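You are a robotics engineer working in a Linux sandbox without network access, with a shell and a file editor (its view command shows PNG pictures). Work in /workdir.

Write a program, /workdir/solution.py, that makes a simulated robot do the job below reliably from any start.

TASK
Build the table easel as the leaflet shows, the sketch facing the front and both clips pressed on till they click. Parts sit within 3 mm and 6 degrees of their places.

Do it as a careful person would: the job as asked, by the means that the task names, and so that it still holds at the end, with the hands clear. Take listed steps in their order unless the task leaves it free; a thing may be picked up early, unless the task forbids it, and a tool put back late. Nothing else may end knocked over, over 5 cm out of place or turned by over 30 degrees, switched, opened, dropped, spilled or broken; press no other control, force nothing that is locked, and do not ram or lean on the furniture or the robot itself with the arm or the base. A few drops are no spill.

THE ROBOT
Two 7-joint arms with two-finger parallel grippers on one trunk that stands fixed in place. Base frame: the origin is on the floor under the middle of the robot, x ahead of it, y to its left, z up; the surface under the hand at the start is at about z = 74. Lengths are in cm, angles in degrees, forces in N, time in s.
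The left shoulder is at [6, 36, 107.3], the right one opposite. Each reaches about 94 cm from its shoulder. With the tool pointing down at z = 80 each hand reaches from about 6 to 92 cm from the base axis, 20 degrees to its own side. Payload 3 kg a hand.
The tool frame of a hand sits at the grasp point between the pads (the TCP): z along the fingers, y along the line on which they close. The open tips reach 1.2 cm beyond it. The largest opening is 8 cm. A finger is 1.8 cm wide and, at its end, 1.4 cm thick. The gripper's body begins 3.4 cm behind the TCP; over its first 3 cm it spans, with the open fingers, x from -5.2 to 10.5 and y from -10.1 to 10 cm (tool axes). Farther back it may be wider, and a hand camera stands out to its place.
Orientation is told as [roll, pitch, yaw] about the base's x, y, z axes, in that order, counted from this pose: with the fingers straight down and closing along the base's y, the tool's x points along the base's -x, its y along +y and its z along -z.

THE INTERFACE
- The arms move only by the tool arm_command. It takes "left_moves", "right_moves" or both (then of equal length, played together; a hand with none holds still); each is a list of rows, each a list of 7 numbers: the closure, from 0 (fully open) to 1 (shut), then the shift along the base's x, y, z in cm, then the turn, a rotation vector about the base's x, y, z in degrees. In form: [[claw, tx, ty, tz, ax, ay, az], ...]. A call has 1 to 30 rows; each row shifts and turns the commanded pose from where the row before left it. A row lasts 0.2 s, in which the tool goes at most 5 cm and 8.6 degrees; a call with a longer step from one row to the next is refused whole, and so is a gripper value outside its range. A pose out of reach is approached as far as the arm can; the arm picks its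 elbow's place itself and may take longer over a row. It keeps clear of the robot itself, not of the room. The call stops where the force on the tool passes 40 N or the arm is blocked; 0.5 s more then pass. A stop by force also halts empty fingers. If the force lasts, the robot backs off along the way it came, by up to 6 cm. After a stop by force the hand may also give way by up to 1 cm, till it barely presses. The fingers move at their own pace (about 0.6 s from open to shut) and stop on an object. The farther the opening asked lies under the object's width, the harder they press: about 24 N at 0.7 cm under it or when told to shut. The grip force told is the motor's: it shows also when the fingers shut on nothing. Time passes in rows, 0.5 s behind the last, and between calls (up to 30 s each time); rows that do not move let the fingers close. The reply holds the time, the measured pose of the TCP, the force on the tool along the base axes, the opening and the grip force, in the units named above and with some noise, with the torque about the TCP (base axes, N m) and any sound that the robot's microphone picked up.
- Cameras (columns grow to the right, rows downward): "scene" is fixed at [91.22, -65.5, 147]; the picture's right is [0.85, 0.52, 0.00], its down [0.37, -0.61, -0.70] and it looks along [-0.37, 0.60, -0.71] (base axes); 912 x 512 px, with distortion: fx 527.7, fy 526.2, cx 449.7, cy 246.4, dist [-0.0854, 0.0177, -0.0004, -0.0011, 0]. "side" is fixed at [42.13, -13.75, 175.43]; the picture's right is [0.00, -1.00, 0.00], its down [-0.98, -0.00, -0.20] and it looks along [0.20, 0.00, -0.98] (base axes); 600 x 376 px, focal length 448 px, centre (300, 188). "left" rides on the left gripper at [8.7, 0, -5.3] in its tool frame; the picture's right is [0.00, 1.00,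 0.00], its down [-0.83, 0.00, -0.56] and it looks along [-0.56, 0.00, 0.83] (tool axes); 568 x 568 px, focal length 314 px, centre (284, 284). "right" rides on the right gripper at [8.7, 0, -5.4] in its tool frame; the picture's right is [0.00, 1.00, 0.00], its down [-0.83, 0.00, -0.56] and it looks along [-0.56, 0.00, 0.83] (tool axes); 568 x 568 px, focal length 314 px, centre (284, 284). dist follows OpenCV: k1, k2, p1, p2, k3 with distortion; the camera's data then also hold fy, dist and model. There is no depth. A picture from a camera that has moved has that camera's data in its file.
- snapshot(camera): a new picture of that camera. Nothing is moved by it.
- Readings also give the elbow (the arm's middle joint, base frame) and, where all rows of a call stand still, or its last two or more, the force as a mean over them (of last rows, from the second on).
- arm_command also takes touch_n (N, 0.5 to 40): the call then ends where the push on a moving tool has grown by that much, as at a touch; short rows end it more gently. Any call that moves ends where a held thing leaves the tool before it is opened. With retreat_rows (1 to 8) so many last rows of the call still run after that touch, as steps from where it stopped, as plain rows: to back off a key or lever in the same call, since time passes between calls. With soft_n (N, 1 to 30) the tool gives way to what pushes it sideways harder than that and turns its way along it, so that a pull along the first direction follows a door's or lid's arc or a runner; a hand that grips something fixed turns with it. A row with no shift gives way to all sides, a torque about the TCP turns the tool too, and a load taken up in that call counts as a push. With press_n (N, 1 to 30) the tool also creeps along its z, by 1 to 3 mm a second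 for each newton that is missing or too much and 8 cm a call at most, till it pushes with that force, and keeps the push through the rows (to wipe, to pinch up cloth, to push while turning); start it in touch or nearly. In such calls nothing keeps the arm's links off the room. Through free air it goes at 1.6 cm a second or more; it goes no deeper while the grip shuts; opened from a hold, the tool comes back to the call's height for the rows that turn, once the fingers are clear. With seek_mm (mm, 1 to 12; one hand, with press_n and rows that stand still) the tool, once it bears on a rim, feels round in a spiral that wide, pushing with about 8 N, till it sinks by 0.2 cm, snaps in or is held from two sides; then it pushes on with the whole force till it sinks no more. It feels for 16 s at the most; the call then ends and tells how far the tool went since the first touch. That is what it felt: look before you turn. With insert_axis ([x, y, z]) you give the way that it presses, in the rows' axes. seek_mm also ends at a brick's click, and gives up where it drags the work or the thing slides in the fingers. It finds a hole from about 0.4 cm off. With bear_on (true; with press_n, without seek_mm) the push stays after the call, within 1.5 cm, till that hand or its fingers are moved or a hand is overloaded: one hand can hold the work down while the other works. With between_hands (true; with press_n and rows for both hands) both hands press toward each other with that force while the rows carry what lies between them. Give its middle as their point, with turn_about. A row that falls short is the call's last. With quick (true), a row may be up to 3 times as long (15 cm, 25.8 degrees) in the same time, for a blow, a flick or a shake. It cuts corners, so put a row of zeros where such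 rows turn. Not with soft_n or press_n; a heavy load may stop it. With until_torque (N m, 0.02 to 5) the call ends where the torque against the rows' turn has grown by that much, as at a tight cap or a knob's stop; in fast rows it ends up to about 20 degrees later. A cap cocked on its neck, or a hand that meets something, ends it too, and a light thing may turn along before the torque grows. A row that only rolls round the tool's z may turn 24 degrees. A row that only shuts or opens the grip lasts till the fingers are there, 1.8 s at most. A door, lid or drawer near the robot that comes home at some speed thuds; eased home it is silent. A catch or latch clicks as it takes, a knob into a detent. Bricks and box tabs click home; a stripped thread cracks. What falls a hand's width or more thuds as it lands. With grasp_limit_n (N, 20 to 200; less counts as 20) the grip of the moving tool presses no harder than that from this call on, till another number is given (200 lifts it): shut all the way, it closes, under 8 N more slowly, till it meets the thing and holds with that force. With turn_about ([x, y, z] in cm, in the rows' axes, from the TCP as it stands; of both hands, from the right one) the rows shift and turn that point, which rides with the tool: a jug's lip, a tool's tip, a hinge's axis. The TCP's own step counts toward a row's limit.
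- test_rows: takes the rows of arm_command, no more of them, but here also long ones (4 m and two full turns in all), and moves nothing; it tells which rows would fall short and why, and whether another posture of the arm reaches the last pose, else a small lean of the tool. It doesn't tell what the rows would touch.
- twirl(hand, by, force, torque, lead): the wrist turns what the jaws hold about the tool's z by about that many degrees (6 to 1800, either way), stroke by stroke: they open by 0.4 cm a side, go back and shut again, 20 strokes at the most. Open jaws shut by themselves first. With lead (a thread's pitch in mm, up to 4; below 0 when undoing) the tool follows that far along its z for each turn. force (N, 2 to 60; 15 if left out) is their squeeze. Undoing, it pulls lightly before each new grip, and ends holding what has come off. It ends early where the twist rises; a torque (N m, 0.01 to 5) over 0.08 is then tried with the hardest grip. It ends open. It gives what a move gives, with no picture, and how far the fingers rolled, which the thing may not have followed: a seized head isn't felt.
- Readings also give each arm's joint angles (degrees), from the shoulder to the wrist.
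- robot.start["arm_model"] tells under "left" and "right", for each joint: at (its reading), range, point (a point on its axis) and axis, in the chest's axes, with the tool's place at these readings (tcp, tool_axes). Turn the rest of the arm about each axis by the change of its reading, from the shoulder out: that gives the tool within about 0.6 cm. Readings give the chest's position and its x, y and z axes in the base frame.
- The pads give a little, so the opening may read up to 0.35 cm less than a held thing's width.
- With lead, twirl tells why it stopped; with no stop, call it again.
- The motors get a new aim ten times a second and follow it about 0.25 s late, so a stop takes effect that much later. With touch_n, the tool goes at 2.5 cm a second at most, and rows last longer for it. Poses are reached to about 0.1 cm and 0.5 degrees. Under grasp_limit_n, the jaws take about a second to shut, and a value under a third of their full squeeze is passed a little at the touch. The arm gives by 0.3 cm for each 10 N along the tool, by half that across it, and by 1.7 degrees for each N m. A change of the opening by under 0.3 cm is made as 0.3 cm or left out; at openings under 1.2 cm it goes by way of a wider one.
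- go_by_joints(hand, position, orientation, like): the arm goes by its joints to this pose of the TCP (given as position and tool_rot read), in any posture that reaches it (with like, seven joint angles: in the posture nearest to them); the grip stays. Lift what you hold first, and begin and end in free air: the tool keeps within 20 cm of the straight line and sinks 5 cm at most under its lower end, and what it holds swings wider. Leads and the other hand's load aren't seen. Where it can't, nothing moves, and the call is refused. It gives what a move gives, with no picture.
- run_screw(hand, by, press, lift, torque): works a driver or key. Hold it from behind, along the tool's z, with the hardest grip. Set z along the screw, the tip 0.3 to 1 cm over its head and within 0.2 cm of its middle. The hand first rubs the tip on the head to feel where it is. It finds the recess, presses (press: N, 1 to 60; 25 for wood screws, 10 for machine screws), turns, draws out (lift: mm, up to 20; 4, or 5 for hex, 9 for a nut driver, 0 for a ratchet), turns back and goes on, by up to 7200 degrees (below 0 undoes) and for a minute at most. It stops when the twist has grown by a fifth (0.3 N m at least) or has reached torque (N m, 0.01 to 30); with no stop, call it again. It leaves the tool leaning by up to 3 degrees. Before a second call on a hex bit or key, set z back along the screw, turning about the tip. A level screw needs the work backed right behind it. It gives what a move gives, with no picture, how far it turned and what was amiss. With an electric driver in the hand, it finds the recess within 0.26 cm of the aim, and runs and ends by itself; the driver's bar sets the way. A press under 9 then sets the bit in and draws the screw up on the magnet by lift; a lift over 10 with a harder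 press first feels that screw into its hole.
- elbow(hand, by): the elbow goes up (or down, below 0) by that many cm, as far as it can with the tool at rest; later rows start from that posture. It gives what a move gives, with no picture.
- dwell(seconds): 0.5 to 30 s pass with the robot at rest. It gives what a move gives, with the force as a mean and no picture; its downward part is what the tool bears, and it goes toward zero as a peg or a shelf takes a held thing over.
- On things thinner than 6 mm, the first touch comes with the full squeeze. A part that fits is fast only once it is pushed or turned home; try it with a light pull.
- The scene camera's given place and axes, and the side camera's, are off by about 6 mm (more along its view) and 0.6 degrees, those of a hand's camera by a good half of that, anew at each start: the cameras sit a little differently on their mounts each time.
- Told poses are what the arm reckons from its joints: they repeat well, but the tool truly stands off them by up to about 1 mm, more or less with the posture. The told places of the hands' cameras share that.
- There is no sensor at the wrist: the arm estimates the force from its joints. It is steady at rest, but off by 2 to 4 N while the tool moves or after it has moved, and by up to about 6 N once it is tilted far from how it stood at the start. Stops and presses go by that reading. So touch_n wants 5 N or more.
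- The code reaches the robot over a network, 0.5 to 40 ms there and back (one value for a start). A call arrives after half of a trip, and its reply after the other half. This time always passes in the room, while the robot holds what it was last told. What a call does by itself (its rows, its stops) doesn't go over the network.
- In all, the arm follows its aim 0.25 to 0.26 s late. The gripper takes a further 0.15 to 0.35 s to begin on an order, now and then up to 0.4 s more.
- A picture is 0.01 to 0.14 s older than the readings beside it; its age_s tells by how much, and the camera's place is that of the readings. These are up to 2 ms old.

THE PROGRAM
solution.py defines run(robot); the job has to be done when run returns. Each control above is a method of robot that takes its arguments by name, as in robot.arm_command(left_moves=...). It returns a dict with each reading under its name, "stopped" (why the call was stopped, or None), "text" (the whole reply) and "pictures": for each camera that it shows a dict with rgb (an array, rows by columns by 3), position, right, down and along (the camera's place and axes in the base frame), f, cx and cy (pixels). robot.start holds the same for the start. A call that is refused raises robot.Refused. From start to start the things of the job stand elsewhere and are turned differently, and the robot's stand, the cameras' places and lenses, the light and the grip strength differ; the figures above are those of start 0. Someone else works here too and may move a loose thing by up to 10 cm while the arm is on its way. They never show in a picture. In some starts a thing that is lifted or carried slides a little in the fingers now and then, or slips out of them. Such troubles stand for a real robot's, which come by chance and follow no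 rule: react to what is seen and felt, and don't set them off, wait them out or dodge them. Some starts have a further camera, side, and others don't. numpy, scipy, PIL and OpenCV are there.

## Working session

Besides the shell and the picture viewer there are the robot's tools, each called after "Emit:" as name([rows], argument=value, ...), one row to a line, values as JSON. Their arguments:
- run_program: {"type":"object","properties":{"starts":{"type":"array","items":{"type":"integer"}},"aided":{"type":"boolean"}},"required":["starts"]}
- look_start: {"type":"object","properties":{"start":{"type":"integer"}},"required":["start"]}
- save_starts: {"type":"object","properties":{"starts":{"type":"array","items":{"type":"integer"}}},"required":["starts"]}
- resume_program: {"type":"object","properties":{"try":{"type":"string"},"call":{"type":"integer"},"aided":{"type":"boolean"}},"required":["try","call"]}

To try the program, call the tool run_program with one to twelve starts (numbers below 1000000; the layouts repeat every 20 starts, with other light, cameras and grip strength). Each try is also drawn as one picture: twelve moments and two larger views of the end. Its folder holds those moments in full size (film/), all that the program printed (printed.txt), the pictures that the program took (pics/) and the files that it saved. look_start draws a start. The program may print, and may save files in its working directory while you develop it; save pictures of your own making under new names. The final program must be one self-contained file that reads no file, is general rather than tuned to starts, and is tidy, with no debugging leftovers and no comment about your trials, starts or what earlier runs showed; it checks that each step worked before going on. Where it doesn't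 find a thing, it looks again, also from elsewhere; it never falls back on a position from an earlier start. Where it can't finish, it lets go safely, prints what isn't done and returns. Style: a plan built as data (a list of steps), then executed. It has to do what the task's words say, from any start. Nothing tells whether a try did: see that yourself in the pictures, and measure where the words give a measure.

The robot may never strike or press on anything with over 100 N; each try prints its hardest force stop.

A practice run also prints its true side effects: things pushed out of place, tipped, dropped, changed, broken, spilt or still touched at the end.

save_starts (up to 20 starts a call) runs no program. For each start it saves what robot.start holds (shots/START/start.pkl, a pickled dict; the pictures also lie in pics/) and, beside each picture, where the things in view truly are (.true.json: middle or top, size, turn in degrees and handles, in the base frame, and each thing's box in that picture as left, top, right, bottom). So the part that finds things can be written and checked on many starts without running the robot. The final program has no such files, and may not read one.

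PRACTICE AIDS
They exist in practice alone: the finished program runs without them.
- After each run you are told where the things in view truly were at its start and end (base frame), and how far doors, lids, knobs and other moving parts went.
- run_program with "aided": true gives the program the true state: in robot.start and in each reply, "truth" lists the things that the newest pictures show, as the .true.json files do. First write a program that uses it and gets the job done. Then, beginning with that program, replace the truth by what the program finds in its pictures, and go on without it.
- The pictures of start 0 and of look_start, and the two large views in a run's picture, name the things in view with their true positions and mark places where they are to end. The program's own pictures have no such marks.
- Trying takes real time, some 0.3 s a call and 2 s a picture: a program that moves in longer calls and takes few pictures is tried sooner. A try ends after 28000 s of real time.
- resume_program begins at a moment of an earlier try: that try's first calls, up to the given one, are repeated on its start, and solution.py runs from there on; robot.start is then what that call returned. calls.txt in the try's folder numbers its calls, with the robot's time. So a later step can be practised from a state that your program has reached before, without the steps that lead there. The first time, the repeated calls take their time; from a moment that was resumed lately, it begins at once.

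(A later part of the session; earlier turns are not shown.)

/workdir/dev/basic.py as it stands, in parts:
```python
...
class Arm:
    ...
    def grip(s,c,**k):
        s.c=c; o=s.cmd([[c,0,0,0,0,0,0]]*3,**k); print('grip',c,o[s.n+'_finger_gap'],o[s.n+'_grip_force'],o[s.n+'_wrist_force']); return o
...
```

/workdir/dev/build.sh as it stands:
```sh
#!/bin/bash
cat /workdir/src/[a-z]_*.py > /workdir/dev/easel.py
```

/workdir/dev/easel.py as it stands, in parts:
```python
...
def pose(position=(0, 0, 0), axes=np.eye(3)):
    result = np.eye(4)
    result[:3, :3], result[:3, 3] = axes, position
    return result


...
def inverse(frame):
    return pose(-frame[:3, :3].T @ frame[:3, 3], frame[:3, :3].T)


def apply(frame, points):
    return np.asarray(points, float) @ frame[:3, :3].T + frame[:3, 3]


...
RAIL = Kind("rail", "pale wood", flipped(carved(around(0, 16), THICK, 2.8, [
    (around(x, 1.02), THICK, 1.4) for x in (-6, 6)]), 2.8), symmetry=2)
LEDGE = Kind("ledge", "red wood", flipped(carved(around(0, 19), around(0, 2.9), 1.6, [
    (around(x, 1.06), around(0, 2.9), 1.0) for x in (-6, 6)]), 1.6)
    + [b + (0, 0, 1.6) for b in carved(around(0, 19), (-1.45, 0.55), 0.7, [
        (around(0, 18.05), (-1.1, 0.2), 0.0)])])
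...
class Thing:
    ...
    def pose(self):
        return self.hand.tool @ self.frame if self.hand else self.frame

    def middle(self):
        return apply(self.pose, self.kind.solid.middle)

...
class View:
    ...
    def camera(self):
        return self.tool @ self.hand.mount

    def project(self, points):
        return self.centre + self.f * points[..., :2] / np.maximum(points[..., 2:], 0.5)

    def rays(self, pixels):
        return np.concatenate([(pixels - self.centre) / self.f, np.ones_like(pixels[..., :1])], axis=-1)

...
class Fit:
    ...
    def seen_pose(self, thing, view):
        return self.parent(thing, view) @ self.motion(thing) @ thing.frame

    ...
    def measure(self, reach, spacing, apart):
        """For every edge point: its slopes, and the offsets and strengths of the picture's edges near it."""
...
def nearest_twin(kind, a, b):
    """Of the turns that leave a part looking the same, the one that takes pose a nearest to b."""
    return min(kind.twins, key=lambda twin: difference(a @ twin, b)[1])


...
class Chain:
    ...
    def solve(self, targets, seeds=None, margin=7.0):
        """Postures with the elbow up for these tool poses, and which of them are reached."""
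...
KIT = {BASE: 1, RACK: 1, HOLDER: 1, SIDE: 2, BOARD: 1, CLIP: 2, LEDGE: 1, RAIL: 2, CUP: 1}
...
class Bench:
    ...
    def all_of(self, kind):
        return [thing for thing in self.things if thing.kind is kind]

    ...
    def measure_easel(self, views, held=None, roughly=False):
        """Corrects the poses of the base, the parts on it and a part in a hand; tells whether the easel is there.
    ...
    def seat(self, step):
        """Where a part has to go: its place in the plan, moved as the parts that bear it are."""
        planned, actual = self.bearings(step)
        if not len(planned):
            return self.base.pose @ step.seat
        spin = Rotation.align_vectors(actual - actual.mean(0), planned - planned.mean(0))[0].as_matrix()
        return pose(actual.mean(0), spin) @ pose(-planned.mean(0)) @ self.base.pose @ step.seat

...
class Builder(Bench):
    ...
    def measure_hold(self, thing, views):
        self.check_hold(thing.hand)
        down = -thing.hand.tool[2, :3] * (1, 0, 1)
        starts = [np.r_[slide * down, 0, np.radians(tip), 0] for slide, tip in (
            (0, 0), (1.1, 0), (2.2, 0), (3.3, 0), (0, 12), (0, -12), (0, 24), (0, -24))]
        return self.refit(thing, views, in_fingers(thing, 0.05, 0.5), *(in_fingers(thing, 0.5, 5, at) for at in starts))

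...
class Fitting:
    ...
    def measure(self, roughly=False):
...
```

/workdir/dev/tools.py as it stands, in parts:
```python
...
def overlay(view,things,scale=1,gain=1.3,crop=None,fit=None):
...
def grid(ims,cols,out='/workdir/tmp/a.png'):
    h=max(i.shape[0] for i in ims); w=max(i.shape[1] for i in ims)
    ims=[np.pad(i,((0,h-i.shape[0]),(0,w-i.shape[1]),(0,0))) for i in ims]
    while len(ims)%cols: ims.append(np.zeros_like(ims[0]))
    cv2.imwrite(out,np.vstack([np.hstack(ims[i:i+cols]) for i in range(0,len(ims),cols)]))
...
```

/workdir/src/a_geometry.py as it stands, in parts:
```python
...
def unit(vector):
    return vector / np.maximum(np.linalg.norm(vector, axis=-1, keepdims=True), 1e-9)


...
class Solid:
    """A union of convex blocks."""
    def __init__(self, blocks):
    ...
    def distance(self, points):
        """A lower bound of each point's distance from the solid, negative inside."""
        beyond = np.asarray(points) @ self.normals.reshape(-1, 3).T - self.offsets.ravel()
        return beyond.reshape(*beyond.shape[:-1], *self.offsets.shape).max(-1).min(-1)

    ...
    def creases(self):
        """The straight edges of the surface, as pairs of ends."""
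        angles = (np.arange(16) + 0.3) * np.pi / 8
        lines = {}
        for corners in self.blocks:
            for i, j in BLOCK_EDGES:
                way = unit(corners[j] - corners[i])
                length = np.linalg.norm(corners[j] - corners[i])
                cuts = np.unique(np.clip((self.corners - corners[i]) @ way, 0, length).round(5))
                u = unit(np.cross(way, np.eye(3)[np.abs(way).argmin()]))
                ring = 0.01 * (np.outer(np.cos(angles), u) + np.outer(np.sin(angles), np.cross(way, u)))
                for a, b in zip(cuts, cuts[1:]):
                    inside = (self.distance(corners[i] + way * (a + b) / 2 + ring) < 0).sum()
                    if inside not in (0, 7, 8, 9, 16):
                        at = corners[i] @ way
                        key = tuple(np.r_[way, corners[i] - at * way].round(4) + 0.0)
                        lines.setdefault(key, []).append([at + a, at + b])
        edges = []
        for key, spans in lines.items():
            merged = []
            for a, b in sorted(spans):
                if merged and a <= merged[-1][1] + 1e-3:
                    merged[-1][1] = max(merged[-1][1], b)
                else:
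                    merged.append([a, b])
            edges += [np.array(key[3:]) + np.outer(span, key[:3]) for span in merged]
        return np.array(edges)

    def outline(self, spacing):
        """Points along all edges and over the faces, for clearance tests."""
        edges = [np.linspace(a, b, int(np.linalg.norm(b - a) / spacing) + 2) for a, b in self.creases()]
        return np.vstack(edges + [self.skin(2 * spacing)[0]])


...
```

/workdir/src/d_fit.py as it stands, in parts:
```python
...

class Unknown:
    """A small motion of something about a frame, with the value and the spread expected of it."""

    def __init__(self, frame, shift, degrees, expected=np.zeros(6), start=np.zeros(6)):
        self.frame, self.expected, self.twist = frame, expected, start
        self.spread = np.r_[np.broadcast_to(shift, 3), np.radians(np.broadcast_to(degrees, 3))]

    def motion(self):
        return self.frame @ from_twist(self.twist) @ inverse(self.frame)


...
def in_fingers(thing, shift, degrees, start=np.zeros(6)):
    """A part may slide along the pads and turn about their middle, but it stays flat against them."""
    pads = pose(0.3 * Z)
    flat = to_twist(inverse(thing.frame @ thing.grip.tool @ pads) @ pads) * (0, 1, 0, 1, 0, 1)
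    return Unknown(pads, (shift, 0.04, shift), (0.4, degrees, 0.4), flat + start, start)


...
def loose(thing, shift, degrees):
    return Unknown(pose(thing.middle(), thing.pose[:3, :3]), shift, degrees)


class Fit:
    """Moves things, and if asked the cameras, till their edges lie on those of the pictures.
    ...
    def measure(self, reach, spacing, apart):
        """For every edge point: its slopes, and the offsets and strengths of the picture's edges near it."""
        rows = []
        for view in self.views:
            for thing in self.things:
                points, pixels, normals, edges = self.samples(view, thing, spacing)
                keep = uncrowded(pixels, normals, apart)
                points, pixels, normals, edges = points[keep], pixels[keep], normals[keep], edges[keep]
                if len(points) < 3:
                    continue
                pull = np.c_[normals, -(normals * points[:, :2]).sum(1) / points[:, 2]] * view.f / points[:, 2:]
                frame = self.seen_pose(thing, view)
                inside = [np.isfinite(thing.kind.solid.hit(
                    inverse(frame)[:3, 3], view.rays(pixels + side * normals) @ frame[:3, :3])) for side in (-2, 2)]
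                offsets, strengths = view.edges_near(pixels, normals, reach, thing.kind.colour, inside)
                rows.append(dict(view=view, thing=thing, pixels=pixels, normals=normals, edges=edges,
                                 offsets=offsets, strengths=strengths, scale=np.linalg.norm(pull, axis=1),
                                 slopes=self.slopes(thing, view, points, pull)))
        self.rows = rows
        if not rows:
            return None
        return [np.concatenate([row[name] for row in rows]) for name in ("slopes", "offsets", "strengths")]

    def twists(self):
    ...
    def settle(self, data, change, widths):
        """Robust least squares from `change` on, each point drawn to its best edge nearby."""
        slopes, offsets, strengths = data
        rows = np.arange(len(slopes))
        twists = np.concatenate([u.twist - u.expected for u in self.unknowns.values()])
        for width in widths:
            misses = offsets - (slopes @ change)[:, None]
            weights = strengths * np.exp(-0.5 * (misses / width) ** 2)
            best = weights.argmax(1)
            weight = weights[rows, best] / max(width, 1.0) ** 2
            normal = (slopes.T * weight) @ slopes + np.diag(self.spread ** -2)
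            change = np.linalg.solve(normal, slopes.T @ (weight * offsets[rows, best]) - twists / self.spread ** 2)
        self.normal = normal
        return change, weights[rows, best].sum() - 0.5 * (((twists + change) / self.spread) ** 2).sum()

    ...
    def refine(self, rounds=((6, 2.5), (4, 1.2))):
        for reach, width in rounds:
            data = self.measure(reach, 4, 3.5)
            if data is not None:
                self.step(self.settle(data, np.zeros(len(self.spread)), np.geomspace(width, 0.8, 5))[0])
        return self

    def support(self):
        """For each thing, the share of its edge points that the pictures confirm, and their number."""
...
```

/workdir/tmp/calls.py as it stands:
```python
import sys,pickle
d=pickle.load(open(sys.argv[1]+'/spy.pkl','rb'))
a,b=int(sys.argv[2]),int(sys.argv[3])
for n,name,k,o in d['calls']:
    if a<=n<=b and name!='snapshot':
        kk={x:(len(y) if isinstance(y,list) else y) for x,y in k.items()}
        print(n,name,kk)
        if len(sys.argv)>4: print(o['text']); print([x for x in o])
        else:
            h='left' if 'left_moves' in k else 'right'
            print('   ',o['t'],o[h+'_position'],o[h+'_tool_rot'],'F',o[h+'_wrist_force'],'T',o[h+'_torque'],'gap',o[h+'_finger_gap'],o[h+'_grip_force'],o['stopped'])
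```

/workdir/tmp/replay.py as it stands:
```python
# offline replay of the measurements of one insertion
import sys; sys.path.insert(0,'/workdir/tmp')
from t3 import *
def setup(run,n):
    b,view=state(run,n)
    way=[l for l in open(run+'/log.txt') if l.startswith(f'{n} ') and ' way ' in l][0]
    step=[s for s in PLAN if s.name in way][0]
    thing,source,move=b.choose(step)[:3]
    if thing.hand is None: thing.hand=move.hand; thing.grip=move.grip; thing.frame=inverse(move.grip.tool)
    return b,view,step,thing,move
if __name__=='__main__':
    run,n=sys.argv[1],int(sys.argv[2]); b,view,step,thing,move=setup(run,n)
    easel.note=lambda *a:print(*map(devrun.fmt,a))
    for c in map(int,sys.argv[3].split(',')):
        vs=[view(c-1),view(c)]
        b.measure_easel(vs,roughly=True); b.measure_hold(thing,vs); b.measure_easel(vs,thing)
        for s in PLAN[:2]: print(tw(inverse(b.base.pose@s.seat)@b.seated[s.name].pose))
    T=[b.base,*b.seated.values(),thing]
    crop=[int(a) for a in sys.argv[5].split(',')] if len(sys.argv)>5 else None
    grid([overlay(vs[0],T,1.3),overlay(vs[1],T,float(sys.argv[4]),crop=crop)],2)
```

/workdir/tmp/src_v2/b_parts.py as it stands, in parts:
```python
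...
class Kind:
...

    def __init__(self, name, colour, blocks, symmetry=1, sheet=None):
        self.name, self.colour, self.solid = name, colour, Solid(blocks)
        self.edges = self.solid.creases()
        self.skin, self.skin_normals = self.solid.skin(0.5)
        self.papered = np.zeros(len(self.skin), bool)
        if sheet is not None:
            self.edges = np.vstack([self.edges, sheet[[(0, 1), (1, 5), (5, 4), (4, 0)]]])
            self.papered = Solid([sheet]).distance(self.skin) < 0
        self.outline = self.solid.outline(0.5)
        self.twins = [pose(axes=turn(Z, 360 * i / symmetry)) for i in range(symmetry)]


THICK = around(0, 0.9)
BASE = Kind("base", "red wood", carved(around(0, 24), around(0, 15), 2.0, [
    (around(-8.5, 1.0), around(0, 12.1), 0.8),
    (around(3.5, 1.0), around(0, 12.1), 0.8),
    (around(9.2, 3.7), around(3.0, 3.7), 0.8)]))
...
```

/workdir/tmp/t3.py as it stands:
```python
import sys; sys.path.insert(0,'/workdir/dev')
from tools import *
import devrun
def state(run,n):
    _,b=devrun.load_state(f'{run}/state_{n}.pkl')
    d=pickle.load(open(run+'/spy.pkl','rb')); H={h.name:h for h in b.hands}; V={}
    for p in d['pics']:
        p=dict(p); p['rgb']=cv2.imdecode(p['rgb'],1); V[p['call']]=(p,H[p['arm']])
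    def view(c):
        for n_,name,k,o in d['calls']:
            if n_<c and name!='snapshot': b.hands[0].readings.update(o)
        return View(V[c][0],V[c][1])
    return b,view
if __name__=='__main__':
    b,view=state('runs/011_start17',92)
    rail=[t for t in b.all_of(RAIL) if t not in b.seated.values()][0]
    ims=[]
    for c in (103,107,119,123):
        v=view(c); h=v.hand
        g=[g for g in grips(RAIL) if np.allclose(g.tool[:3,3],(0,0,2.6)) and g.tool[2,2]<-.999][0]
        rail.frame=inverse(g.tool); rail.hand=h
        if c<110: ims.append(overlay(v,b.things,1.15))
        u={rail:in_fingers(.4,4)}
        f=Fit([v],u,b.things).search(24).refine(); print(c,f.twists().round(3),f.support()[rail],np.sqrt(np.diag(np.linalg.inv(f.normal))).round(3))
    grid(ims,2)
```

```bash
cd /workdir; python3 tmp/calls.py runs/026_start2 257 261; python3 tmp/calls.py runs/026_start2 259 259 v;  grep -v "^[0-9]* [0-9]*s \(seeking\|measure\|down 0\)" runs/026_start2/log.txt | sed -n '/^303/,$p' | head -50 | cut -c1-200; grep -il click runs/*/printed.txt runs/*/calls.txt runs/*/log.txt| head
```

```text
257 arm_command {'left_moves': 5, 'touch_n': 9}
    364.1 [70.3, 12.69, 94.47] [-18.8, 0.0, -91.9] F [-0.2, 0.5, 1.5] T [0.15, -0.09, -0.09] gap 1.25 30.6 stopped in row 5 (left hand): the force on the tool changed by as much as was asked; the commanded pose now lies on the row's line, as far along as the tool got
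258 arm_command {'left_moves': 15, 'press_n': 16, 'insert_axis': 3}
    367.6 [70.27, 12.76, 94.4] [-18.3, 0.4, -91.9] F [3.9, 1.0, 15.4] T [0.31, 0.03, -0.17] gap 1.25 31.5 None
259 arm_command {'left_moves': 15, 'press_n': 30, 'insert_axis': 3}
    371.1 [70.09, 12.69, 93.99] [-17.9, -0.1, -91.8] F [7.5, 0.1, 30.1] T [0.12, 0.25, -0.1] gap 1.25 30.9 None
260 arm_command {'left_moves': 15, 'press_n': 30, 'insert_axis': 3}
    374.7 [70.08, 12.68, 93.99] [-17.9, -0.3, -91.8] F [7.2, -0.2, 30.0] T [0.16, 0.22, -0.03] gap 1.25 31.0 None
261 arm_command {'left_moves': 8, 'touch_n': 20}
    377.0 [71.08, 12.79, 96.46] [-19.7, -0.3, -92.0] F [-1.0, 1.4, 0.3] T [0.02, -0.18, 0.04] gap 1.25 30.8 None
259 arm_command {'left_moves': 15, 'press_n': 30, 'insert_axis': 3}
t: 371.1
left_position: [70.09, 12.69, 93.99]
left_tool_rot: [-17.9, -0.1, -91.8]
left_wrist_force: [7.5, 0.1, 30.1]
left_mean force: [6.73, 0.24, 27.28]
left_torque: [0.12, 0.25, -0.1]
left_finger_gap: 1.25
left_grip_force: 30.9
left_joint angles: [-0.2, 46.3, 27.9, 71.6, -13.4, 83.3, -65.3]
left_elbow: [33.9, 32.18, 123.89]
right_position: [51.42, 2.05, 104.49]
right_tool_rot: [0.1, -27.8, 29.7]
right_wrist_force: [2.2, -2.8, -0.4]
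right_mean force: [2.24, -2.61, -0.36]
right_torque: [0.42, 0.19, 0.13]
right_finger_gap: 7.98
right_grip_force: 0.0
right_joint angles: [35.5, 0.0, 4.2, 132.6, -13.1, 20.5, 21.2]
right_elbow: [12.39, -30.69, 138.88]
left joints allow a turn about the tool's z of: [160.0, -200.0]
chest position: [-0.04, -0.02, 107.3]
chest axes: [[1.0, 0.0, 0.0005], [0.0, 1.0, 0.0001], [-0.0005, -0.0001, 1.0]]
['stopped', 'text', 't', 'left_position', 'left_tool_rot', 'left_wrist_force', 'left_mean force', 'left_torque', 'left_finger_gap', 'left_grip_force', 'left_joint angles', 'left_elbow', 'right_position', 'right_tool_rot', 'right_wrist_force', 'right_mean force', 'right_torque', 'right_finger_gap', 'right_grip_force', 'right_joint angles', 'right_elbow', "left joints allow a turn about the tool's z of", 'chest position', 'chest axes']
303 433s at [0.37] [[0.01 -0.08]] 0
303 433s rim 0.5 0 [0.06 0]
308 439s down -0.35 False [0.38] [[0.05 0.01]] [1.1 0.8 6.6]
310 439s at [0.37] [[0.05 0.01]] 0
310 439s rim 0.5 0 [-0.06 0]
315 446s down -0.35 False [0.37] [[-0.13 -0.02]] [1 1.2 5.7]
317 446s at [0.38] [[-0.09 0.01]] 0
317 446s rim 0.5 0 [0 0.06]
322 453s down -0.35 False [0.41] [[-0.01 0.05]] [-0.7 0.8 5.1]
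324 453s at [0.37] [[-0.05 0.01]] 0
324 453s rim 0.5 0 [0 -0.06]
329 460s down -0.35 False [0.35] [[-0.01 -0.08]] [1.1 -0.4 5.4]
331 460s at [0.37] [[0.01 -0.08]] 0
331 460s rim 0.5 0 [0.12 0]
336 466s down -0.35 False [0.36] [[0.09 0.01]] [0.8 1.3 3.8]
338 466s at [0.38] [[0.03 0.01]] 0
338 466s rim 0.5 0 [-0.12 0]
343 473s down -0.35 True [0.42] [[-0.1 0.04]] [0.5 0.2 1.9]
345 473s at [0.41] [[-0.14 0.01]] 0
345 473s rim 0.5 0 [0 0.12]
350 481s down -0.35 True [0.42] [[0.01 0.06]] [-1.3 -0.5 2.5]
352 481s at [0.37] [[0.05 0.02]] 0
352 481s rim 0.5 0 [0 -0.12]
357 487s down -0.35 False [0.33] [[-0.03 -0.07]] [0.5 0.6 3.2]
359 487s at [0.38] [[-0.02 -0.02]] 0
359 487s rim 0.5 0 [0.06 0.06]
364 494s down -0.35 False [0.41] [[0.07 0]] [-1.2 0.7 5.1]
366 494s refit clip 0.66 (0.74 103) [0.17 -0.01 -0.1] [0.22 0.54 0.01]
366 494s at [0.48] [[-0.2 0]] 0
366 494s rim 0.5 0 [-0.06 -0.06]
371 501s down -0.35 False [0.46] [[-0.11 -0.06]] [1.3 0.4 6.5]
373 501s at [0.5] [[-0.11 -0.03]] 0
373 501s rim 0.5 0 [0.06 -0.06]
378 507s down -0.35 False [0.16] [[0.02 -0.14]] [0.3 0.9 0.9]
380 507s refit clip 0.67 (0.76 89) [0.12 0.04 -0.07] [-0.51 0.14 0.08]
380 507s at [0.19] [[-0.09 -0.01]] 0
382 510s home False [0.12] [[-0.02 0.05]] [2.1 1.1 7.1]
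383 514s heard (heard: snap) (stopped text t heard pictures)
383 514s pressed 16 False [-0.02] [[-0.02 0.03]] [5.4 1.2 15]
384 518s pressed 30 False [-0.06] [[0 0.03]] [8.2 1.1 28.2]
385 521s pressed 30 False [-0.07] [[0.02 0.02]] [8.1 1.2 28]
386 523s TROUBLE the clip does not click
398 546s review (base (0.94 481)) (rack (0.98 138)) (holder (0.99 741)) (side (0.91 11)) (side (0.87 100)) (board (0.07 403)) (clip (1 59)) (ledge (0.92 156)) (rail (0.72 32)) (rail (0.9 78)) (cup (0.
412 593s real 511.47
runs/026_start2/log.txt
```

```bash
cd /workdir; cp runs/021_start2/state_223.pkl runs/026_start2/; cat > tmp/t8.py <<'E'
import sys; sys.path.insert(0,'/workdir/tmp')
from replay import *
b,view,step,thing,move=setup('runs/026_start2',223)
easel.note=lambda *a:print(*map(devrun.fmt,a))
ims=[]
vs=[view(235)]; b.measure_easel(vs,roughly=True); b.measure_hold(thing,vs); b.measure_easel(vs,thing)
for c in (239,243,249,255):
    vs=[view(c-1),view(c)]
    b.measure_easel(vs,roughly=c==239); b.measure_hold(thing,vs); b.measure_easel(vs,thing)
    print(tw(inverse(b.seat(step))@thing.pose@nearest_twin(CLIP,thing.pose,b.seat(step))), tw(thing.frame@thing.grip.tool))
    if c in (243,255):
        for v,r,s in zip(vs,(90,45),(3.5,7)):
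            p=v.project(apply(inverse(v.camera()),thing.middle())).astype(int)
            ims.append(overlay(v,b.things,s,crop=(p[0]-r,p[1]-r,p[0]+r,p[1]+r)))
grid(ims,2)
E
python3 tmp/t8.py
```

```text
measure si 0.96/47 si 0.95/20 ra 1.00/86 ra 0.99/109 le 0.46/57 bo 0.93/158 ba 0.79/193
refit clip 0.74 (0.82 76) [-0.15 -0.04 -0.03] [-0.14 0.45 -0.11]
measure si 0.96/47 si 0.91/22 ra 1.00/86 ra 0.99/109 le 0.40/58 bo 0.93/162 ba 0.79/193 cl 0.82/76
measure si 0.90/62 si 0.95/37 ra 0.99/86 ra 0.99/112 le 0.86/147 bo 0.90/515 ba 0.73/419 [0.02 -0.02 -0.1]
measure si 0.92/60 si 0.95/37 ra 1.00/86 ra 0.99/111 le 0.85/147 bo 0.90/515 ba 0.73/424 cl 0.74/88 [-0.03 -0.01 0]
[ 0.059 -0.943  7.105  0.395  0.328 -0.014] [-0.132 -0.04  -0.046 -0.085  0.426 -0.08 ]
measure si 0.94/80 si 0.98/51 ra 1.00/96 ra 0.97/87 le 0.81/245 bo 0.85/520 ba 0.66/483 [0.01 -0.04 -0.12]
measure si 0.91/81 si 0.98/52 ra 1.00/96 ra 0.96/85 le 0.80/241 bo 0.85/516 ba 0.67/483 cl 0.78/87 [-0.02 -0.01 -0.01]
[-0.048 -0.076  2.77   0.026 -1.382 -0.228] [-0.066 -0.039 -0.049 -0.099 -0.971 -0.078]
measure si 0.93/89 si 0.96/50 ra 1.00/141 ra 0.96/75 le 0.82/256 bo 0.86/504 ba 0.64/485 [0 -0.04 -0.1]
measure si 0.90/90 si 0.98/48 ra 1.00/141 ra 0.96/75 le 0.81/256 bo 0.86/507 ba 0.66/485 cl 0.83/87 [-0.03 -0.01 0]
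[-0.064  0.004  1.597 -0.226  0.777  0.117] [-0.083 -0.039 -0.06   0.076 -0.174 -0.114]
measure si 0.84/141 si 0.98/44 ra 1.00/146 ra 0.97/77 le 0.82/274 bo 0.82/461 ba 0.65/487 [0.01 -0.02 -0.12]
measure si 0.85/141 si 0.98/46 ra 1.00/147 ra 0.97/77 le 0.81/272 bo 0.82/461 ba 0.63/487 cl 0.64/83 [-0.02 0 -0.01]
[ 0.052 -0.011  0.308  0.411  0.449 -0.326] [-0.115 -0.04  -0.054  0.036  0.35  -0.082]
```

View /workdir/tmp/a.png

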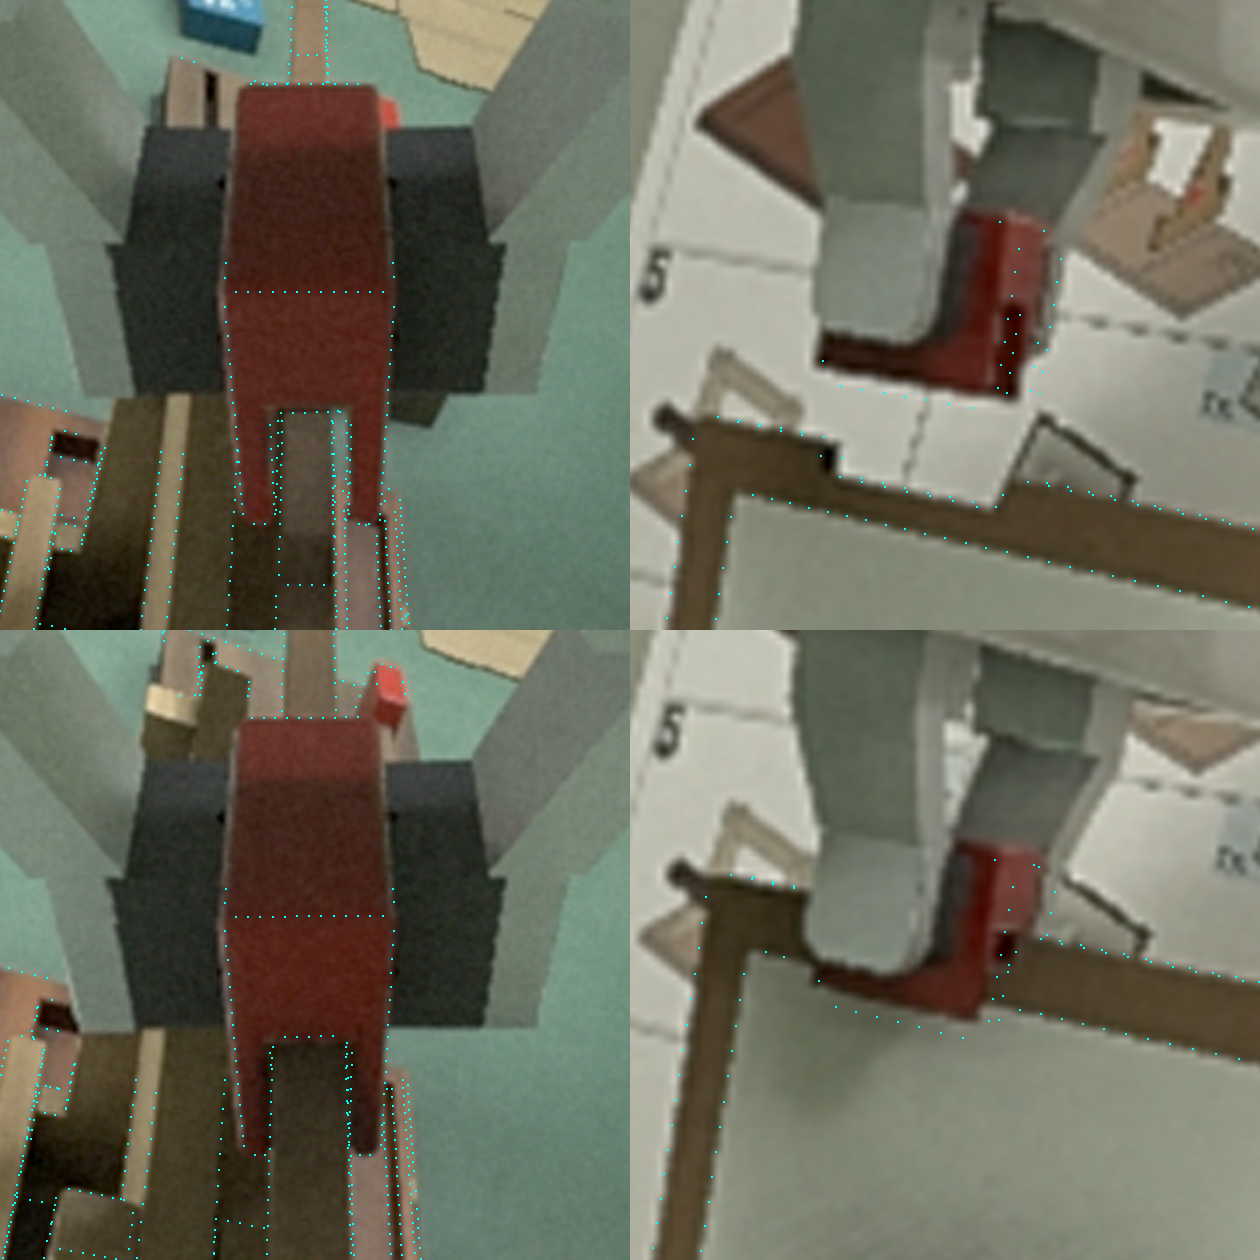

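```bash
cd /workdir; python3 - <<'E'
def sub(f,a,b,n=1):
    s=open(f).read(); assert s.count(a)>=1,(f,a); open(f,'w').write(s.replace(a,b) if n==0 else s.replace(a,b,n))
sub('src/a_geometry.py','''        """The straight edges of the surface, as pairs of ends."""
        angles = (np.arange(16) + 0.3) * np.pi / 8
''','''        """The straight edges of the surface, as pairs of ends, and the way in which each one juts out."""
        angles = (np.arange(16) + 0.5) * np.pi / 8
''')
sub('src/a_geometry.py','''                    inside = (self.distance(corners[i] + way * (a + b) / 2 + ring) < 0).sum()
                    if inside not in (0, 7, 8, 9, 16):
                        at = corners[i] @ way
                        key = tuple(np.r_[way, corners[i] - at * way].round(4) + 0.0)
''','''                    inside = self.distance(corners[i] + way * (a + b) / 2 + ring) < 0
                    if inside.sum() not in (0, 7, 8, 9, 16):
                        at, jut = corners[i] @ way, -unit(ring[inside].sum(0)) * (inside.sum() < 8)
                        key = tuple(np.r_[way, corners[i] - at * way, jut].round(4) + 0.0)
''')
sub('src/a_geometry.py','''        edges = []
        for key, spans''','''        edges, juts = [], []
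        for key, spans''')
sub('src/a_geometry.py','''            edges += [np.array(key[3:]) + np.outer(span, key[:3]) for span in merged]
        return np.array(edges)
''','''            edges += [np.array(key[3:6]) + np.outer(span, key[:3]) for span in merged]
            juts += [key[6:]] * len(merged)
        return np.array(edges), np.array(juts)
''')
sub('src/a_geometry.py','for a, b in self.creases()]','for a, b in self.creases()[0]]')
sub('src/b_parts.py','''    def __init__(self, name, colour, blocks, symmetry=1, sheet=None):
        self.name, self.colour, self.solid = name, colour, Solid(blocks)
        self.edges = self.solid.creases()
''','''    def __init__(self, name, colour, blocks, symmetry=1, sheet=None, rounding=0.05):
        self.name, self.colour, self.solid, self.rounding = name, colour, Solid(blocks), rounding
        self.edges, self.juts = self.solid.creases()
''')
sub('src/b_parts.py','''(5, 4), (4, 0)]]])
''','''(5, 4), (4, 0)]]])
            self.juts = np.vstack([self.juts, np.zeros((4, 3))])
''')
sub('src/b_parts.py','''for i in range(symmetry)]
''','''for i in range(symmetry)]

    def inset(self, edges, normals):
        """How far from the sharp edges the rounded ones appear, along these normals to the lines of sight."""
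        jut = np.sqrt(2) * (self.juts[edges] * normals).sum(1)
        return self.rounding * np.where(np.abs(jut) > 1, np.sign(jut) - jut, -0.3 * jut)
''')
sub('src/d_fit.py','''                rows.append(dict(view=view, thing=thing, pixels=pixels, normals=normals, edges=edges,
                                 offsets=offsets, strengths=strengths, scale=np.linalg.norm(pull, axis=1),
                                 slopes=self.slopes(thing, view, points, pull)))
        self.rows = rows
        if not rows:
            return None
        return [np.concatenate([row[name] for row in rows]) for name in ("slopes", "offsets", "strengths")]
''','''                scale = np.linalg.norm(pull, axis=1)
                offsets -= (scale * thing.kind.inset(edges, unit(pull) @ frame[:3, :3]))[:, None]
                shares = 1 / (1 + np.bincount(edges)[edges] * (EDGE_ERROR * scale) ** 2)
                rows.append(dict(view=view, thing=thing, pixels=pixels, normals=normals, edges=edges,
                                 offsets=offsets, strengths=strengths, scale=scale, shares=shares,
                                 slopes=self.slopes(thing, view, points, pull)))
        self.rows = rows
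        if not rows:
            return None
        return [np.concatenate([row[name] for row in rows]) for name in ("slopes", "offsets", "strengths", "shares")]
''')
sub('src/d_fit.py','''        slopes, offsets, strengths = data
        rows = np''','''        slopes, offsets, strengths, shares = data
        rows = np''')
sub('src/d_fit.py','''            weight = weights[rows, best] / max(width, 1.0) ** 2
''','''            weight = TRUST * shares * weights[rows, best] / max(width, 1.0) ** 2
''')
sub('src/d_fit.py','''        slopes, offsets, strengths = data
        width = max''','''        slopes, offsets, strengths, _ = data
        width = max''')
sub('src/d_fit.py','''class Unknown:''','''EDGE_ERROR = 0.03
TRUST = 2.0


class Unknown:''')
E
dev/build.sh; cat > tmp/t10.py <<'E'
import sys; sys.path.insert(0,'/workdir/tmp')
from replay import *
def go(run,n,first,cs,label):
    b,view,step,thing,move=setup(run,n); out=[]
    vs=[view(first)]; b.measure_easel(vs,roughly=True); b.measure_hold(thing,vs); b.measure_easel(vs,thing); out.append(tw(thing.frame@thing.grip.tool)[[0,2,4]])
    for c in cs:
        vs=[view(c-1),view(c)]
        b.measure_easel(vs,roughly=c==cs[0]); b.measure_hold(thing,vs); b.measure_easel(vs,thing)
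    print(label,'hold0',out[0],'hold',tw(thing.frame@thing.grip.tool)[[0,1,2,4]],'seat',tw(inverse(b.seat(step))@thing.pose@nearest_twin(thing.kind,thing.pose,b.seat(step))),'sup',np.round(Fit(vs,{thing:loose(thing,1,1)},b.things).support()[thing],2))
for ee,tr in ((0,1),(0.03,2)):
  easel.EDGE_ERROR,easel.TRUST=ee,tr
  for r in (0,0.05,0.1,0.15):
    for k in KIT: k.rounding=r
    go('runs/026_start2',223,235,(239,243,249,255),f'clip {ee} {r}')
    go('runs/025_start13',71,83,(87,91,97,100),f'   rail {ee} {r}')
E
python3 -c "
import sys; sys.path.insert(0,'dev'); import easel
print([(k.name,len(k.edges)) for k in easel.KIT])"; python3 tmp/t10.py
```

```text
[('base', 48), ('rack', 60), ('holder', 36), ('side', 54), ('board', 40), ('clip', 24), ('ledge', 54), ('rail', 36), ('cup', 24)]
clip 0 0 hold0 [-0.139 -0.041  0.481] hold [-0.115 -0.04  -0.054  0.35 ] seat [ 0.052 -0.011  0.308  0.411  0.449 -0.326] sup [ 0.64 83.  ]
   rail 0 0 hold0 [ 0.023 -0.081  0.765] hold [ 0.031 -0.108 -0.138  0.774] seat [-0.039 -0.008  0.021  0.028  0.399  0.023] sup [  0.91 168.  ]
clip 0 0.05 hold0 [-0.083 -0.071 -0.189] hold [ 0.069 -0.045 -0.174  0.836] seat [-0.141 -0.024  0.426  0.199  0.934 -0.31 ] sup [ 0.75 85.  ]
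   rail 0 0.05 hold0 [ 0.048 -0.15   0.679] hold [ 0.056 -0.109 -0.192  0.748] seat [-0.057 -0.014  0.039  0.062  0.446  0.059] sup [  0.9 168. ]
clip 0 0.1 hold0 [-0.01  -0.122 -0.521] hold [ 0.08  -0.046 -0.196  0.666] seat [-0.129 -0.024  0.425  0.223  0.77  -0.298] sup [ 0.78 85.  ]
   rail 0 0.1 hold0 [ 0.074 -0.238  0.423] hold [ 0.078 -0.108 -0.253  0.613] seat [-0.091 -0.022  0.082  0.082  0.385  0.112] sup [  0.92 166.  ]
clip 0 0.15 hold0 [ 0.026 -0.134 -1.585] hold [ 0.081 -0.046 -0.211  0.405] seat [-0.104 -0.023  0.414  0.27   0.528 -0.316] sup [ 0.75 85.  ]
   rail 0 0.15 hold0 [ 0.1   -0.302  0.315] hold [ 0.106 -0.107 -0.324  0.49 ] seat [-0.106 -0.033  0.181  0.108  0.583  0.198] sup [  0.87 163.  ]
clip 0.03 0 hold0 [-0.12  -0.058  0.775] hold [ 0.139 -0.005 -0.288 -1.47 ] seat [-0.126  0.038  0.524  0.237 -1.369 -0.645] sup [ 0.81 84.  ]
   rail 0.03 0 hold0 [-0.223  1.187  0.207] hold [ 0.047 -0.038 -0.169 -0.159] seat [-0.061  0.057  0.064 -0.326 -0.33   0.453] sup [  0.48 165.  ]
clip 0.03 0.05 hold0 [-0.059 -0.088  0.108] hold [ 0.152  0.004 -0.236  0.479] seat [-0.2    0.043  0.484  0.167  0.588 -0.587] sup [ 0.81 84.  ]
   rail 0.03 0.05 hold0 [0.006 0.067 1.175] hold [ 0.058 -0.043 -0.166 -0.182] seat [-0.062  0.049  0.036 -0.282 -0.378  0.538] sup [  0.54 166.  ]
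clip 0.03 0.1 hold0 [ 0.029 -0.147 -0.268] hold [ 0.154  0.007 -0.229 -0.692] seat [-0.152  0.044  0.462  0.135 -0.589 -0.571] sup [ 0.8 79. ]
   rail 0.03 0.1 hold0 [-0.042  0.337  1.671] hold [ 0.079 -0.041 -0.174 -0.077] seat [-0.05   0.044  0.018 -0.174 -0.255  0.554] sup [  0.51 166.  ]
clip 0.03 0.15 hold0 [ 0.127 -0.211 -0.517] hold [ 0.166  0.009 -0.231 -1.229] seat [-0.136  0.046  0.448  0.11  -1.125 -0.544] sup [ 0.81 79.  ]
   rail 0.03 0.15 hold0 [-0.026  0.32   1.681] hold [ 0.147  0.019  1.783 -2.367] seat [-0.022  0.084 -1.926 -0.235 -2.554  0.069] sup [ 0.41 79.  ]
```

```bash
cd /workdir; cat > tmp/t11.py <<'E'
import sys; sys.path.insert(0,'/workdir/tmp')
from replay import *
def resid(b,v,t):
    f=Fit([v],{t:loose(t,0.3,1)},b.things)
    f.measure(5,3,3.0); r=[r for r in f.rows if r['thing'] is t][0]
    k=(r['strengths']*np.exp(-r['offsets']**2/18)).argmax(1); off=r['offsets'][np.arange(len(k)),k]; st=r['strengths'].max(1)
    fr=f.seen_pose(t,v)
    ins=[np.isfinite(t.kind.solid.hit(inverse(fr)[:3,3],v.rays(r['pixels']+s*r['normals'])@fr[:3,:3])) for s in(-2,2)]
    for e in np.unique(r['edges']):
        m=(r['edges']==e)&(st>0.3)
        if m.sum()>=2:
            out=ins[0][m].mean()-ins[1][m].mean()
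            print('  ',t.kind.edges[e].round(2).tolist(),m.sum(),'cm %.3f'%np.median(off[m]/r['scale'][m]*(np.sign(out) if abs(out)>.5 else 1)),'sil' if abs(out)>.5 else '')
if __name__=='__main__':
  easel.EDGE_ERROR,easel.TRUST=0.03,2; CLIP.rounding=0.1
  b,view,step,thing,move=setup('runs/026_start2',223)
  for c in (239,243,243,243):
    vs=[view(c-1),view(c)]
    b.measure_easel(vs,roughly=c==239); b.measure_hold(thing,vs); b.measure_easel(vs,thing); print(tw(thing.frame@thing.grip.tool))
  for v in vs: resid(b,v,thing); print()
  ims=[]
  for v,r,s in zip(vs,(80,35),(4.5,9)):
            p=v.project(apply(inverse(v.camera()),thing.middle())).astype(int)
            ims.append(overlay(v,b.things,s,crop=(p[0]-r,p[1]-r,p[0]+r,p[1]+r)))
  grid(ims,2)
E
python3 tmp/t11.py
```

```text
[ 0.08  -0.032 -0.186 -0.124  0.022  0.047]
[ 0.164 -0.003 -0.216  0.16  -0.763  0.021]
[ 0.162 -0.002 -0.213  0.166 -0.853  0.021]
[ 0.163 -0.002 -0.213  0.168 -0.893  0.02 ]
   [[-1.5, -0.65, 0.0], [-1.5, -0.65, 2.6]] 22 cm 0.010 sil
   [[-1.5, -0.35, 0.0], [-1.5, -0.35, 1.4]] 5 cm 0.012 sil
   [[-1.5, -0.65, 0.0], [-1.5, -0.35, 0.0]] 2 cm -0.024 sil
   [[-1.5, 0.35, 0.0], [-1.5, 0.65, 0.0]] 2 cm -0.012 sil
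   [[-1.5, -0.65, 2.6], [-1.5, 0.65, 2.6]] 6 cm -0.005 
   [[1.5, -0.65, 2.6], [1.5, 0.65, 2.6]] 11 cm -0.011 sil
   [[-1.5, -0.65, 2.6], [1.5, -0.65, 2.6]] 4 cm -0.017 sil
   [[-1.5, -0.35, 0.0], [1.5, -0.35, 0.0]] 5 cm -0.035 sil
   [[-1.5, -0.35, 1.4], [-1.5, 0.35, 1.4]] 6 cm 0.014 sil
   [[-1.5, 0.35, 0.0], [-1.5, 0.35, 1.4]] 2 cm 0.043 sil
   [[-1.5, 0.65, 0.0], [-1.5, 0.65, 2.6]] 22 cm 0.006 sil
   [[-1.5, 0.35, 0.0], [1.5, 0.35, 0.0]] 3 cm 0.011 sil
   [[-1.5, 0.65, 2.6], [1.5, 0.65, 2.6]] 4 cm -0.064 sil

   [[1.5, -0.65, 0.0], [1.5, -0.65, 2.6]] 3 cm -0.014 
   [[-1.5, -0.65, 0.0], [1.5, -0.65, 0.0]] 7 cm -0.038 sil
   [[1.5, 0.65, 0.0], [1.5, 0.65, 2.6]] 3 cm 0.260 sil
```

View /workdir/tmp/a.png

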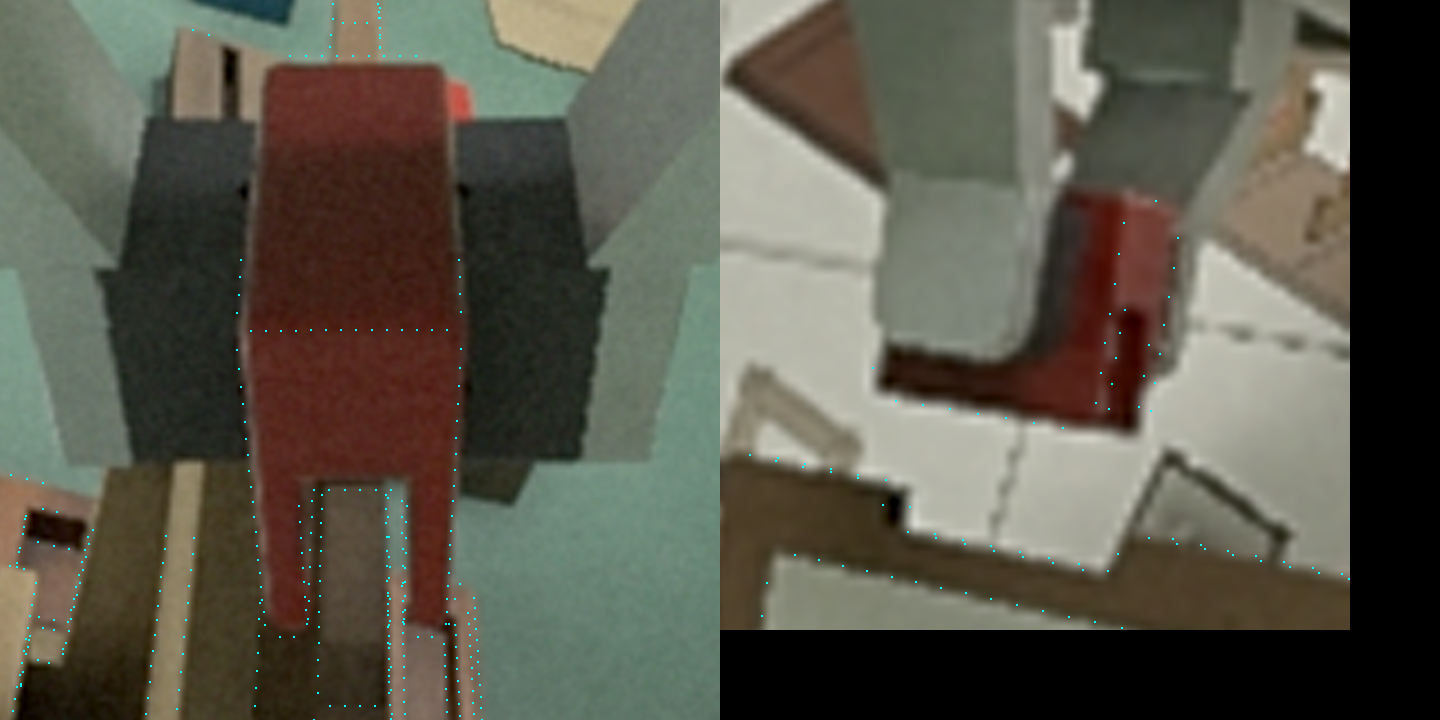

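```bash
cd /workdir; python3 - <<'E'
def sub(f,a,b,n=1):
    s=open(f).read(); assert s.count(a)>=1,(f,a); open(f,'w').write(s.replace(a,b) if n==0 else s.replace(a,b,n))
sub('src/d_fit.py','''                shares = 1 / (1 + np.bincount(edges)[edges] * (EDGE_ERROR * scale) ** 2)
''','')
sub('src/d_fit.py','scale=scale, shares=shares,','scale=scale,')
sub('src/d_fit.py','''for name in ("slopes", "offsets", "strengths", "shares")]''','''for name in ("slopes", "offsets", "strengths", "scale", "edges")]''')
sub('src/d_fit.py','''        """Robust least squares from `change` on, each point drawn to its best edge nearby."""
        slopes, offsets, strengths, shares = data
        rows = np.arange(len(slopes))
''','''        """Robust least squares from `change` on, each point drawn to its best edge nearby.

        The points of one edge may all be a little out together, as its look depends on the light.
        """
        slopes, offsets, strengths, scale, edges = data
        rows, firsts = np.arange(len(slopes)), np.flatnonzero(np.diff(edges, prepend=-1))
''')
sub('src/d_fit.py','''            weight = TRUST * shares * weights[rows, best] / max(width, 1.0) ** 2
            normal = (slopes.T * weight) @ slopes + np.diag(self.spread ** -2)
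            change = np.linalg.solve(normal, slopes.T @ (weight * offsets[rows, best]) - twists / self.spread ** 2)
''','''            weight = TRUST * weights[rows, best] / max(width, 1.0) ** 2
            both, bias = np.c_[slopes, offsets[rows, best]], EDGE_ERROR * scale
            common = np.add.reduceat(both * (weight * bias)[:, None], firsts)
            sums = (both.T * weight) @ both - (common.T / (1 + np.add.reduceat(weight * bias ** 2, firsts))) @ common
            normal = sums[:-1, :-1] + np.diag(self.spread ** -2)
            change = np.linalg.solve(normal, sums[:-1, -1] - twists / self.spread ** 2)
''')
sub('src/d_fit.py','slopes, offsets, strengths, _ = data','slopes, offsets, strengths = data[:3]')
sub('src/d_fit.py','(shift, 0.04, shift), (0.4, degrees, 0.4)','(shift, 0.1, shift), (0.4, degrees, 0.4)')
s=open('tmp/t10.py').read()
s=s.replace("((0,1),(0.03,2))","((0.01,1),(0.01,3),(0.02,3))").replace("(0,0.05,0.1,0.15)","(0.05,0.1)")
open('tmp/t10.py','w').write(s)
E
dev/build.sh;  python3 tmp/t10.py
```

```text
clip 0.01 0.05 hold0 [-0.066 -0.082 -0.088] hold [ 0.083 -0.048 -0.185  0.702] seat [-0.153 -0.026  0.441  0.201  0.808 -0.414] sup [ 0.78 85.  ]
   rail 0.01 0.05 hold0 [ 0.055 -0.201  0.413] hold [ 0.054 -0.112 -0.204  0.531] seat [-0.048 -0.019  0.051 -0.058  0.258  0.035] sup [  0.91 168.  ]
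clip 0.01 0.1 hold0 [-0.003 -0.126 -0.437] hold [ 0.103 -0.048 -0.208  0.486] seat [-0.147 -0.025  0.439  0.258  0.598 -0.396] sup [ 0.77 87.  ]
   rail 0.01 0.1 hold0 [ 0.054 -0.129  0.703] hold [ 0.073 -0.112 -0.235  0.519] seat [-0.059 -0.026  0.053 -0.04   0.288  0.077] sup [  0.91 167.  ]
clip 0.01 0.05 hold0 [-0.066 -0.081 -0.185] hold [ 0.08  -0.05  -0.19   0.666] seat [-0.155 -0.032  0.457  0.154  0.77  -0.42 ] sup [ 0.75 87.  ]
   rail 0.01 0.05 hold0 [ 0.039 -0.157  0.323] hold [ 0.053 -0.11  -0.212  0.383] seat [-0.038 -0.016  0.051 -0.084  0.145  0.01 ] sup [  0.89 166.  ]
clip 0.01 0.1 hold0 [-0.007 -0.111 -1.258] hold [ 0.107 -0.05  -0.214  0.619] seat [-0.159 -0.028  0.456  0.268  0.734 -0.385] sup [ 0.79 85.  ]
   rail 0.01 0.1 hold0 [ 0.065 -0.223  0.162] hold [ 0.07  -0.112 -0.226  0.384] seat [-0.05  -0.03   0.033 -0.196  0.215  0.096] sup [  0.86 166.  ]
clip 0.02 0.05 hold0 [-0.06  -0.084 -0.263] hold [ 0.108 -0.051 -0.21   0.406] seat [-0.165 -0.031  0.474  0.228  0.542 -0.417] sup [ 0.78 91.  ]
   rail 0.02 0.05 hold0 [ 0.019 -0.047  0.568] hold [ 0.065 -0.107 -0.188 -0.163] seat [-0.038 -0.015  0.021 -0.226 -0.269  0.061] sup [  0.86 164.  ]
clip 0.02 0.1 hold0 [ 0.004 -0.127 -0.536] hold [ 0.145  0.006 -0.236 -0.104] seat [-0.169  0.039  0.477  0.617  0.035 -0.415] sup [ 0.8 87. ]
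   rail 0.02 0.1 hold0 [ 0.093 -0.315 -0.762] hold [ 0.077 -0.111 -0.185 -0.18 ] seat [-0.04  -0.03  -0.004 -0.288 -0.331  0.084] sup [  0.85 164.  ]
```

```bash
cd /workdir; sed -i 's/^EDGE_ERROR = .*/EDGE_ERROR = 0.012/' src/d_fit.py; dev/build.sh; cat > tmp/t12.py <<'E'
import sys; sys.path.insert(0,'/workdir/tmp')
from replay import *
RS=(0,0.05,0.1,0.15,0.2,0.3)
def score(b,vs,t):
    out=[]; f0=t.frame.copy()
    for r in RS:
        t.kind.rounding=r; t.frame=f0
        u={t:loose(t,0.2,0.5) if t.hand is None else in_fingers(t,.2,2)}; u.update({v:Unknown(v.hand.mount,0.05,0.05) for v in vs[1:]})
        f=Fit(vs,u,b.things).refine(((9,3.5),(5,2),(4,1.2),(4,1)))
        d=f.measure(4,4,3.5); out.append((d[2]*np.exp(-.5*(d[1]/.6)**2)).max(1).sum())
    t.frame=f0; t.kind.rounding=RS[np.argmax(out)]
    print(t.kind.name,len(d[1]),np.round(out,0))
b,view=state('runs/024_start13',71)
vs=[view(c) for c in (74,77,80)]
for t in (b.base,b.seated['right side']): score(b,vs,t)
score(b,[view(c) for c in (74,77,90)],b.all_of(LEDGE)[0])
score(b,[view(c) for c in (83,87,90,93)],[t for t in b.all_of(RAIL) if t.pose[2,3]<74.3][0])
b,view,step,thing,move=setup('runs/026_start2',223)
for c in (239,243,255):
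    vs=[view(c-1),view(c)]; b.measure_easel(vs,roughly=c==239); b.measure_hold(thing,vs); b.measure_easel(vs,thing)
    for t in (b.base,b.seated['board'],b.seated['ledge'],b.seated['top rail'],thing): score(b,vs,t)
b,view,step,thing,move=setup('runs/021_start2',336)
for c in (349,352,354):
    try: v=view(c)
    except KeyError: continue
    b.measure_hold(thing,[v]); score(b,[v],thing);  score(b,[v],b.base)
E
python3 tmp/t12.py
```

```text
base 690 [308. 330. 335. 321. 275. 288.]
side 690 [421. 409. 374. 331. 297. 277.]
ledge 711 [304. 318. 319. 307. 288. 249.]
rail 857 [473. 494. 443. 355. 290. 290.]
base 433 [205. 206. 208. 210. 211. 214.]
board 522 [261. 255. 245. 232. 221. 198.]
ledge 149 [83. 84. 80. 75. 69. 61.]
rail 112 [73. 75. 74. 73. 69. 58.]
clip 90 [45. 45. 46. 52. 50. 41.]
base 483 [198. 201. 202. 202. 201. 204.]
board 516 [279. 273. 263. 251. 239. 214.]
ledge 245 [117. 117. 111. 104.  99.  88.]
rail 85 [51. 53. 52. 51. 47. 37.]
clip 91 [42. 43. 44. 46. 43. 37.]
base 490 [174. 176. 178. 178. 178. 179.]
board 478 [258. 251. 242. 231. 218. 190.]
ledge 269 [149. 143. 138. 133. 124. 105.]
rail 75 [37. 42. 43. 43. 39. 28.]
clip 92 [33. 36. 39. 41. 42. 44.]
cup 255 [ 81.  83. 136.  92.  78. 122.]
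base 248 [113. 106.  96.  84.  78.  97.]
cup 73 [76. 71. 68. 63. 63. 38.]
base 189 [46. 30. 35. 43. 47. 60.]
```

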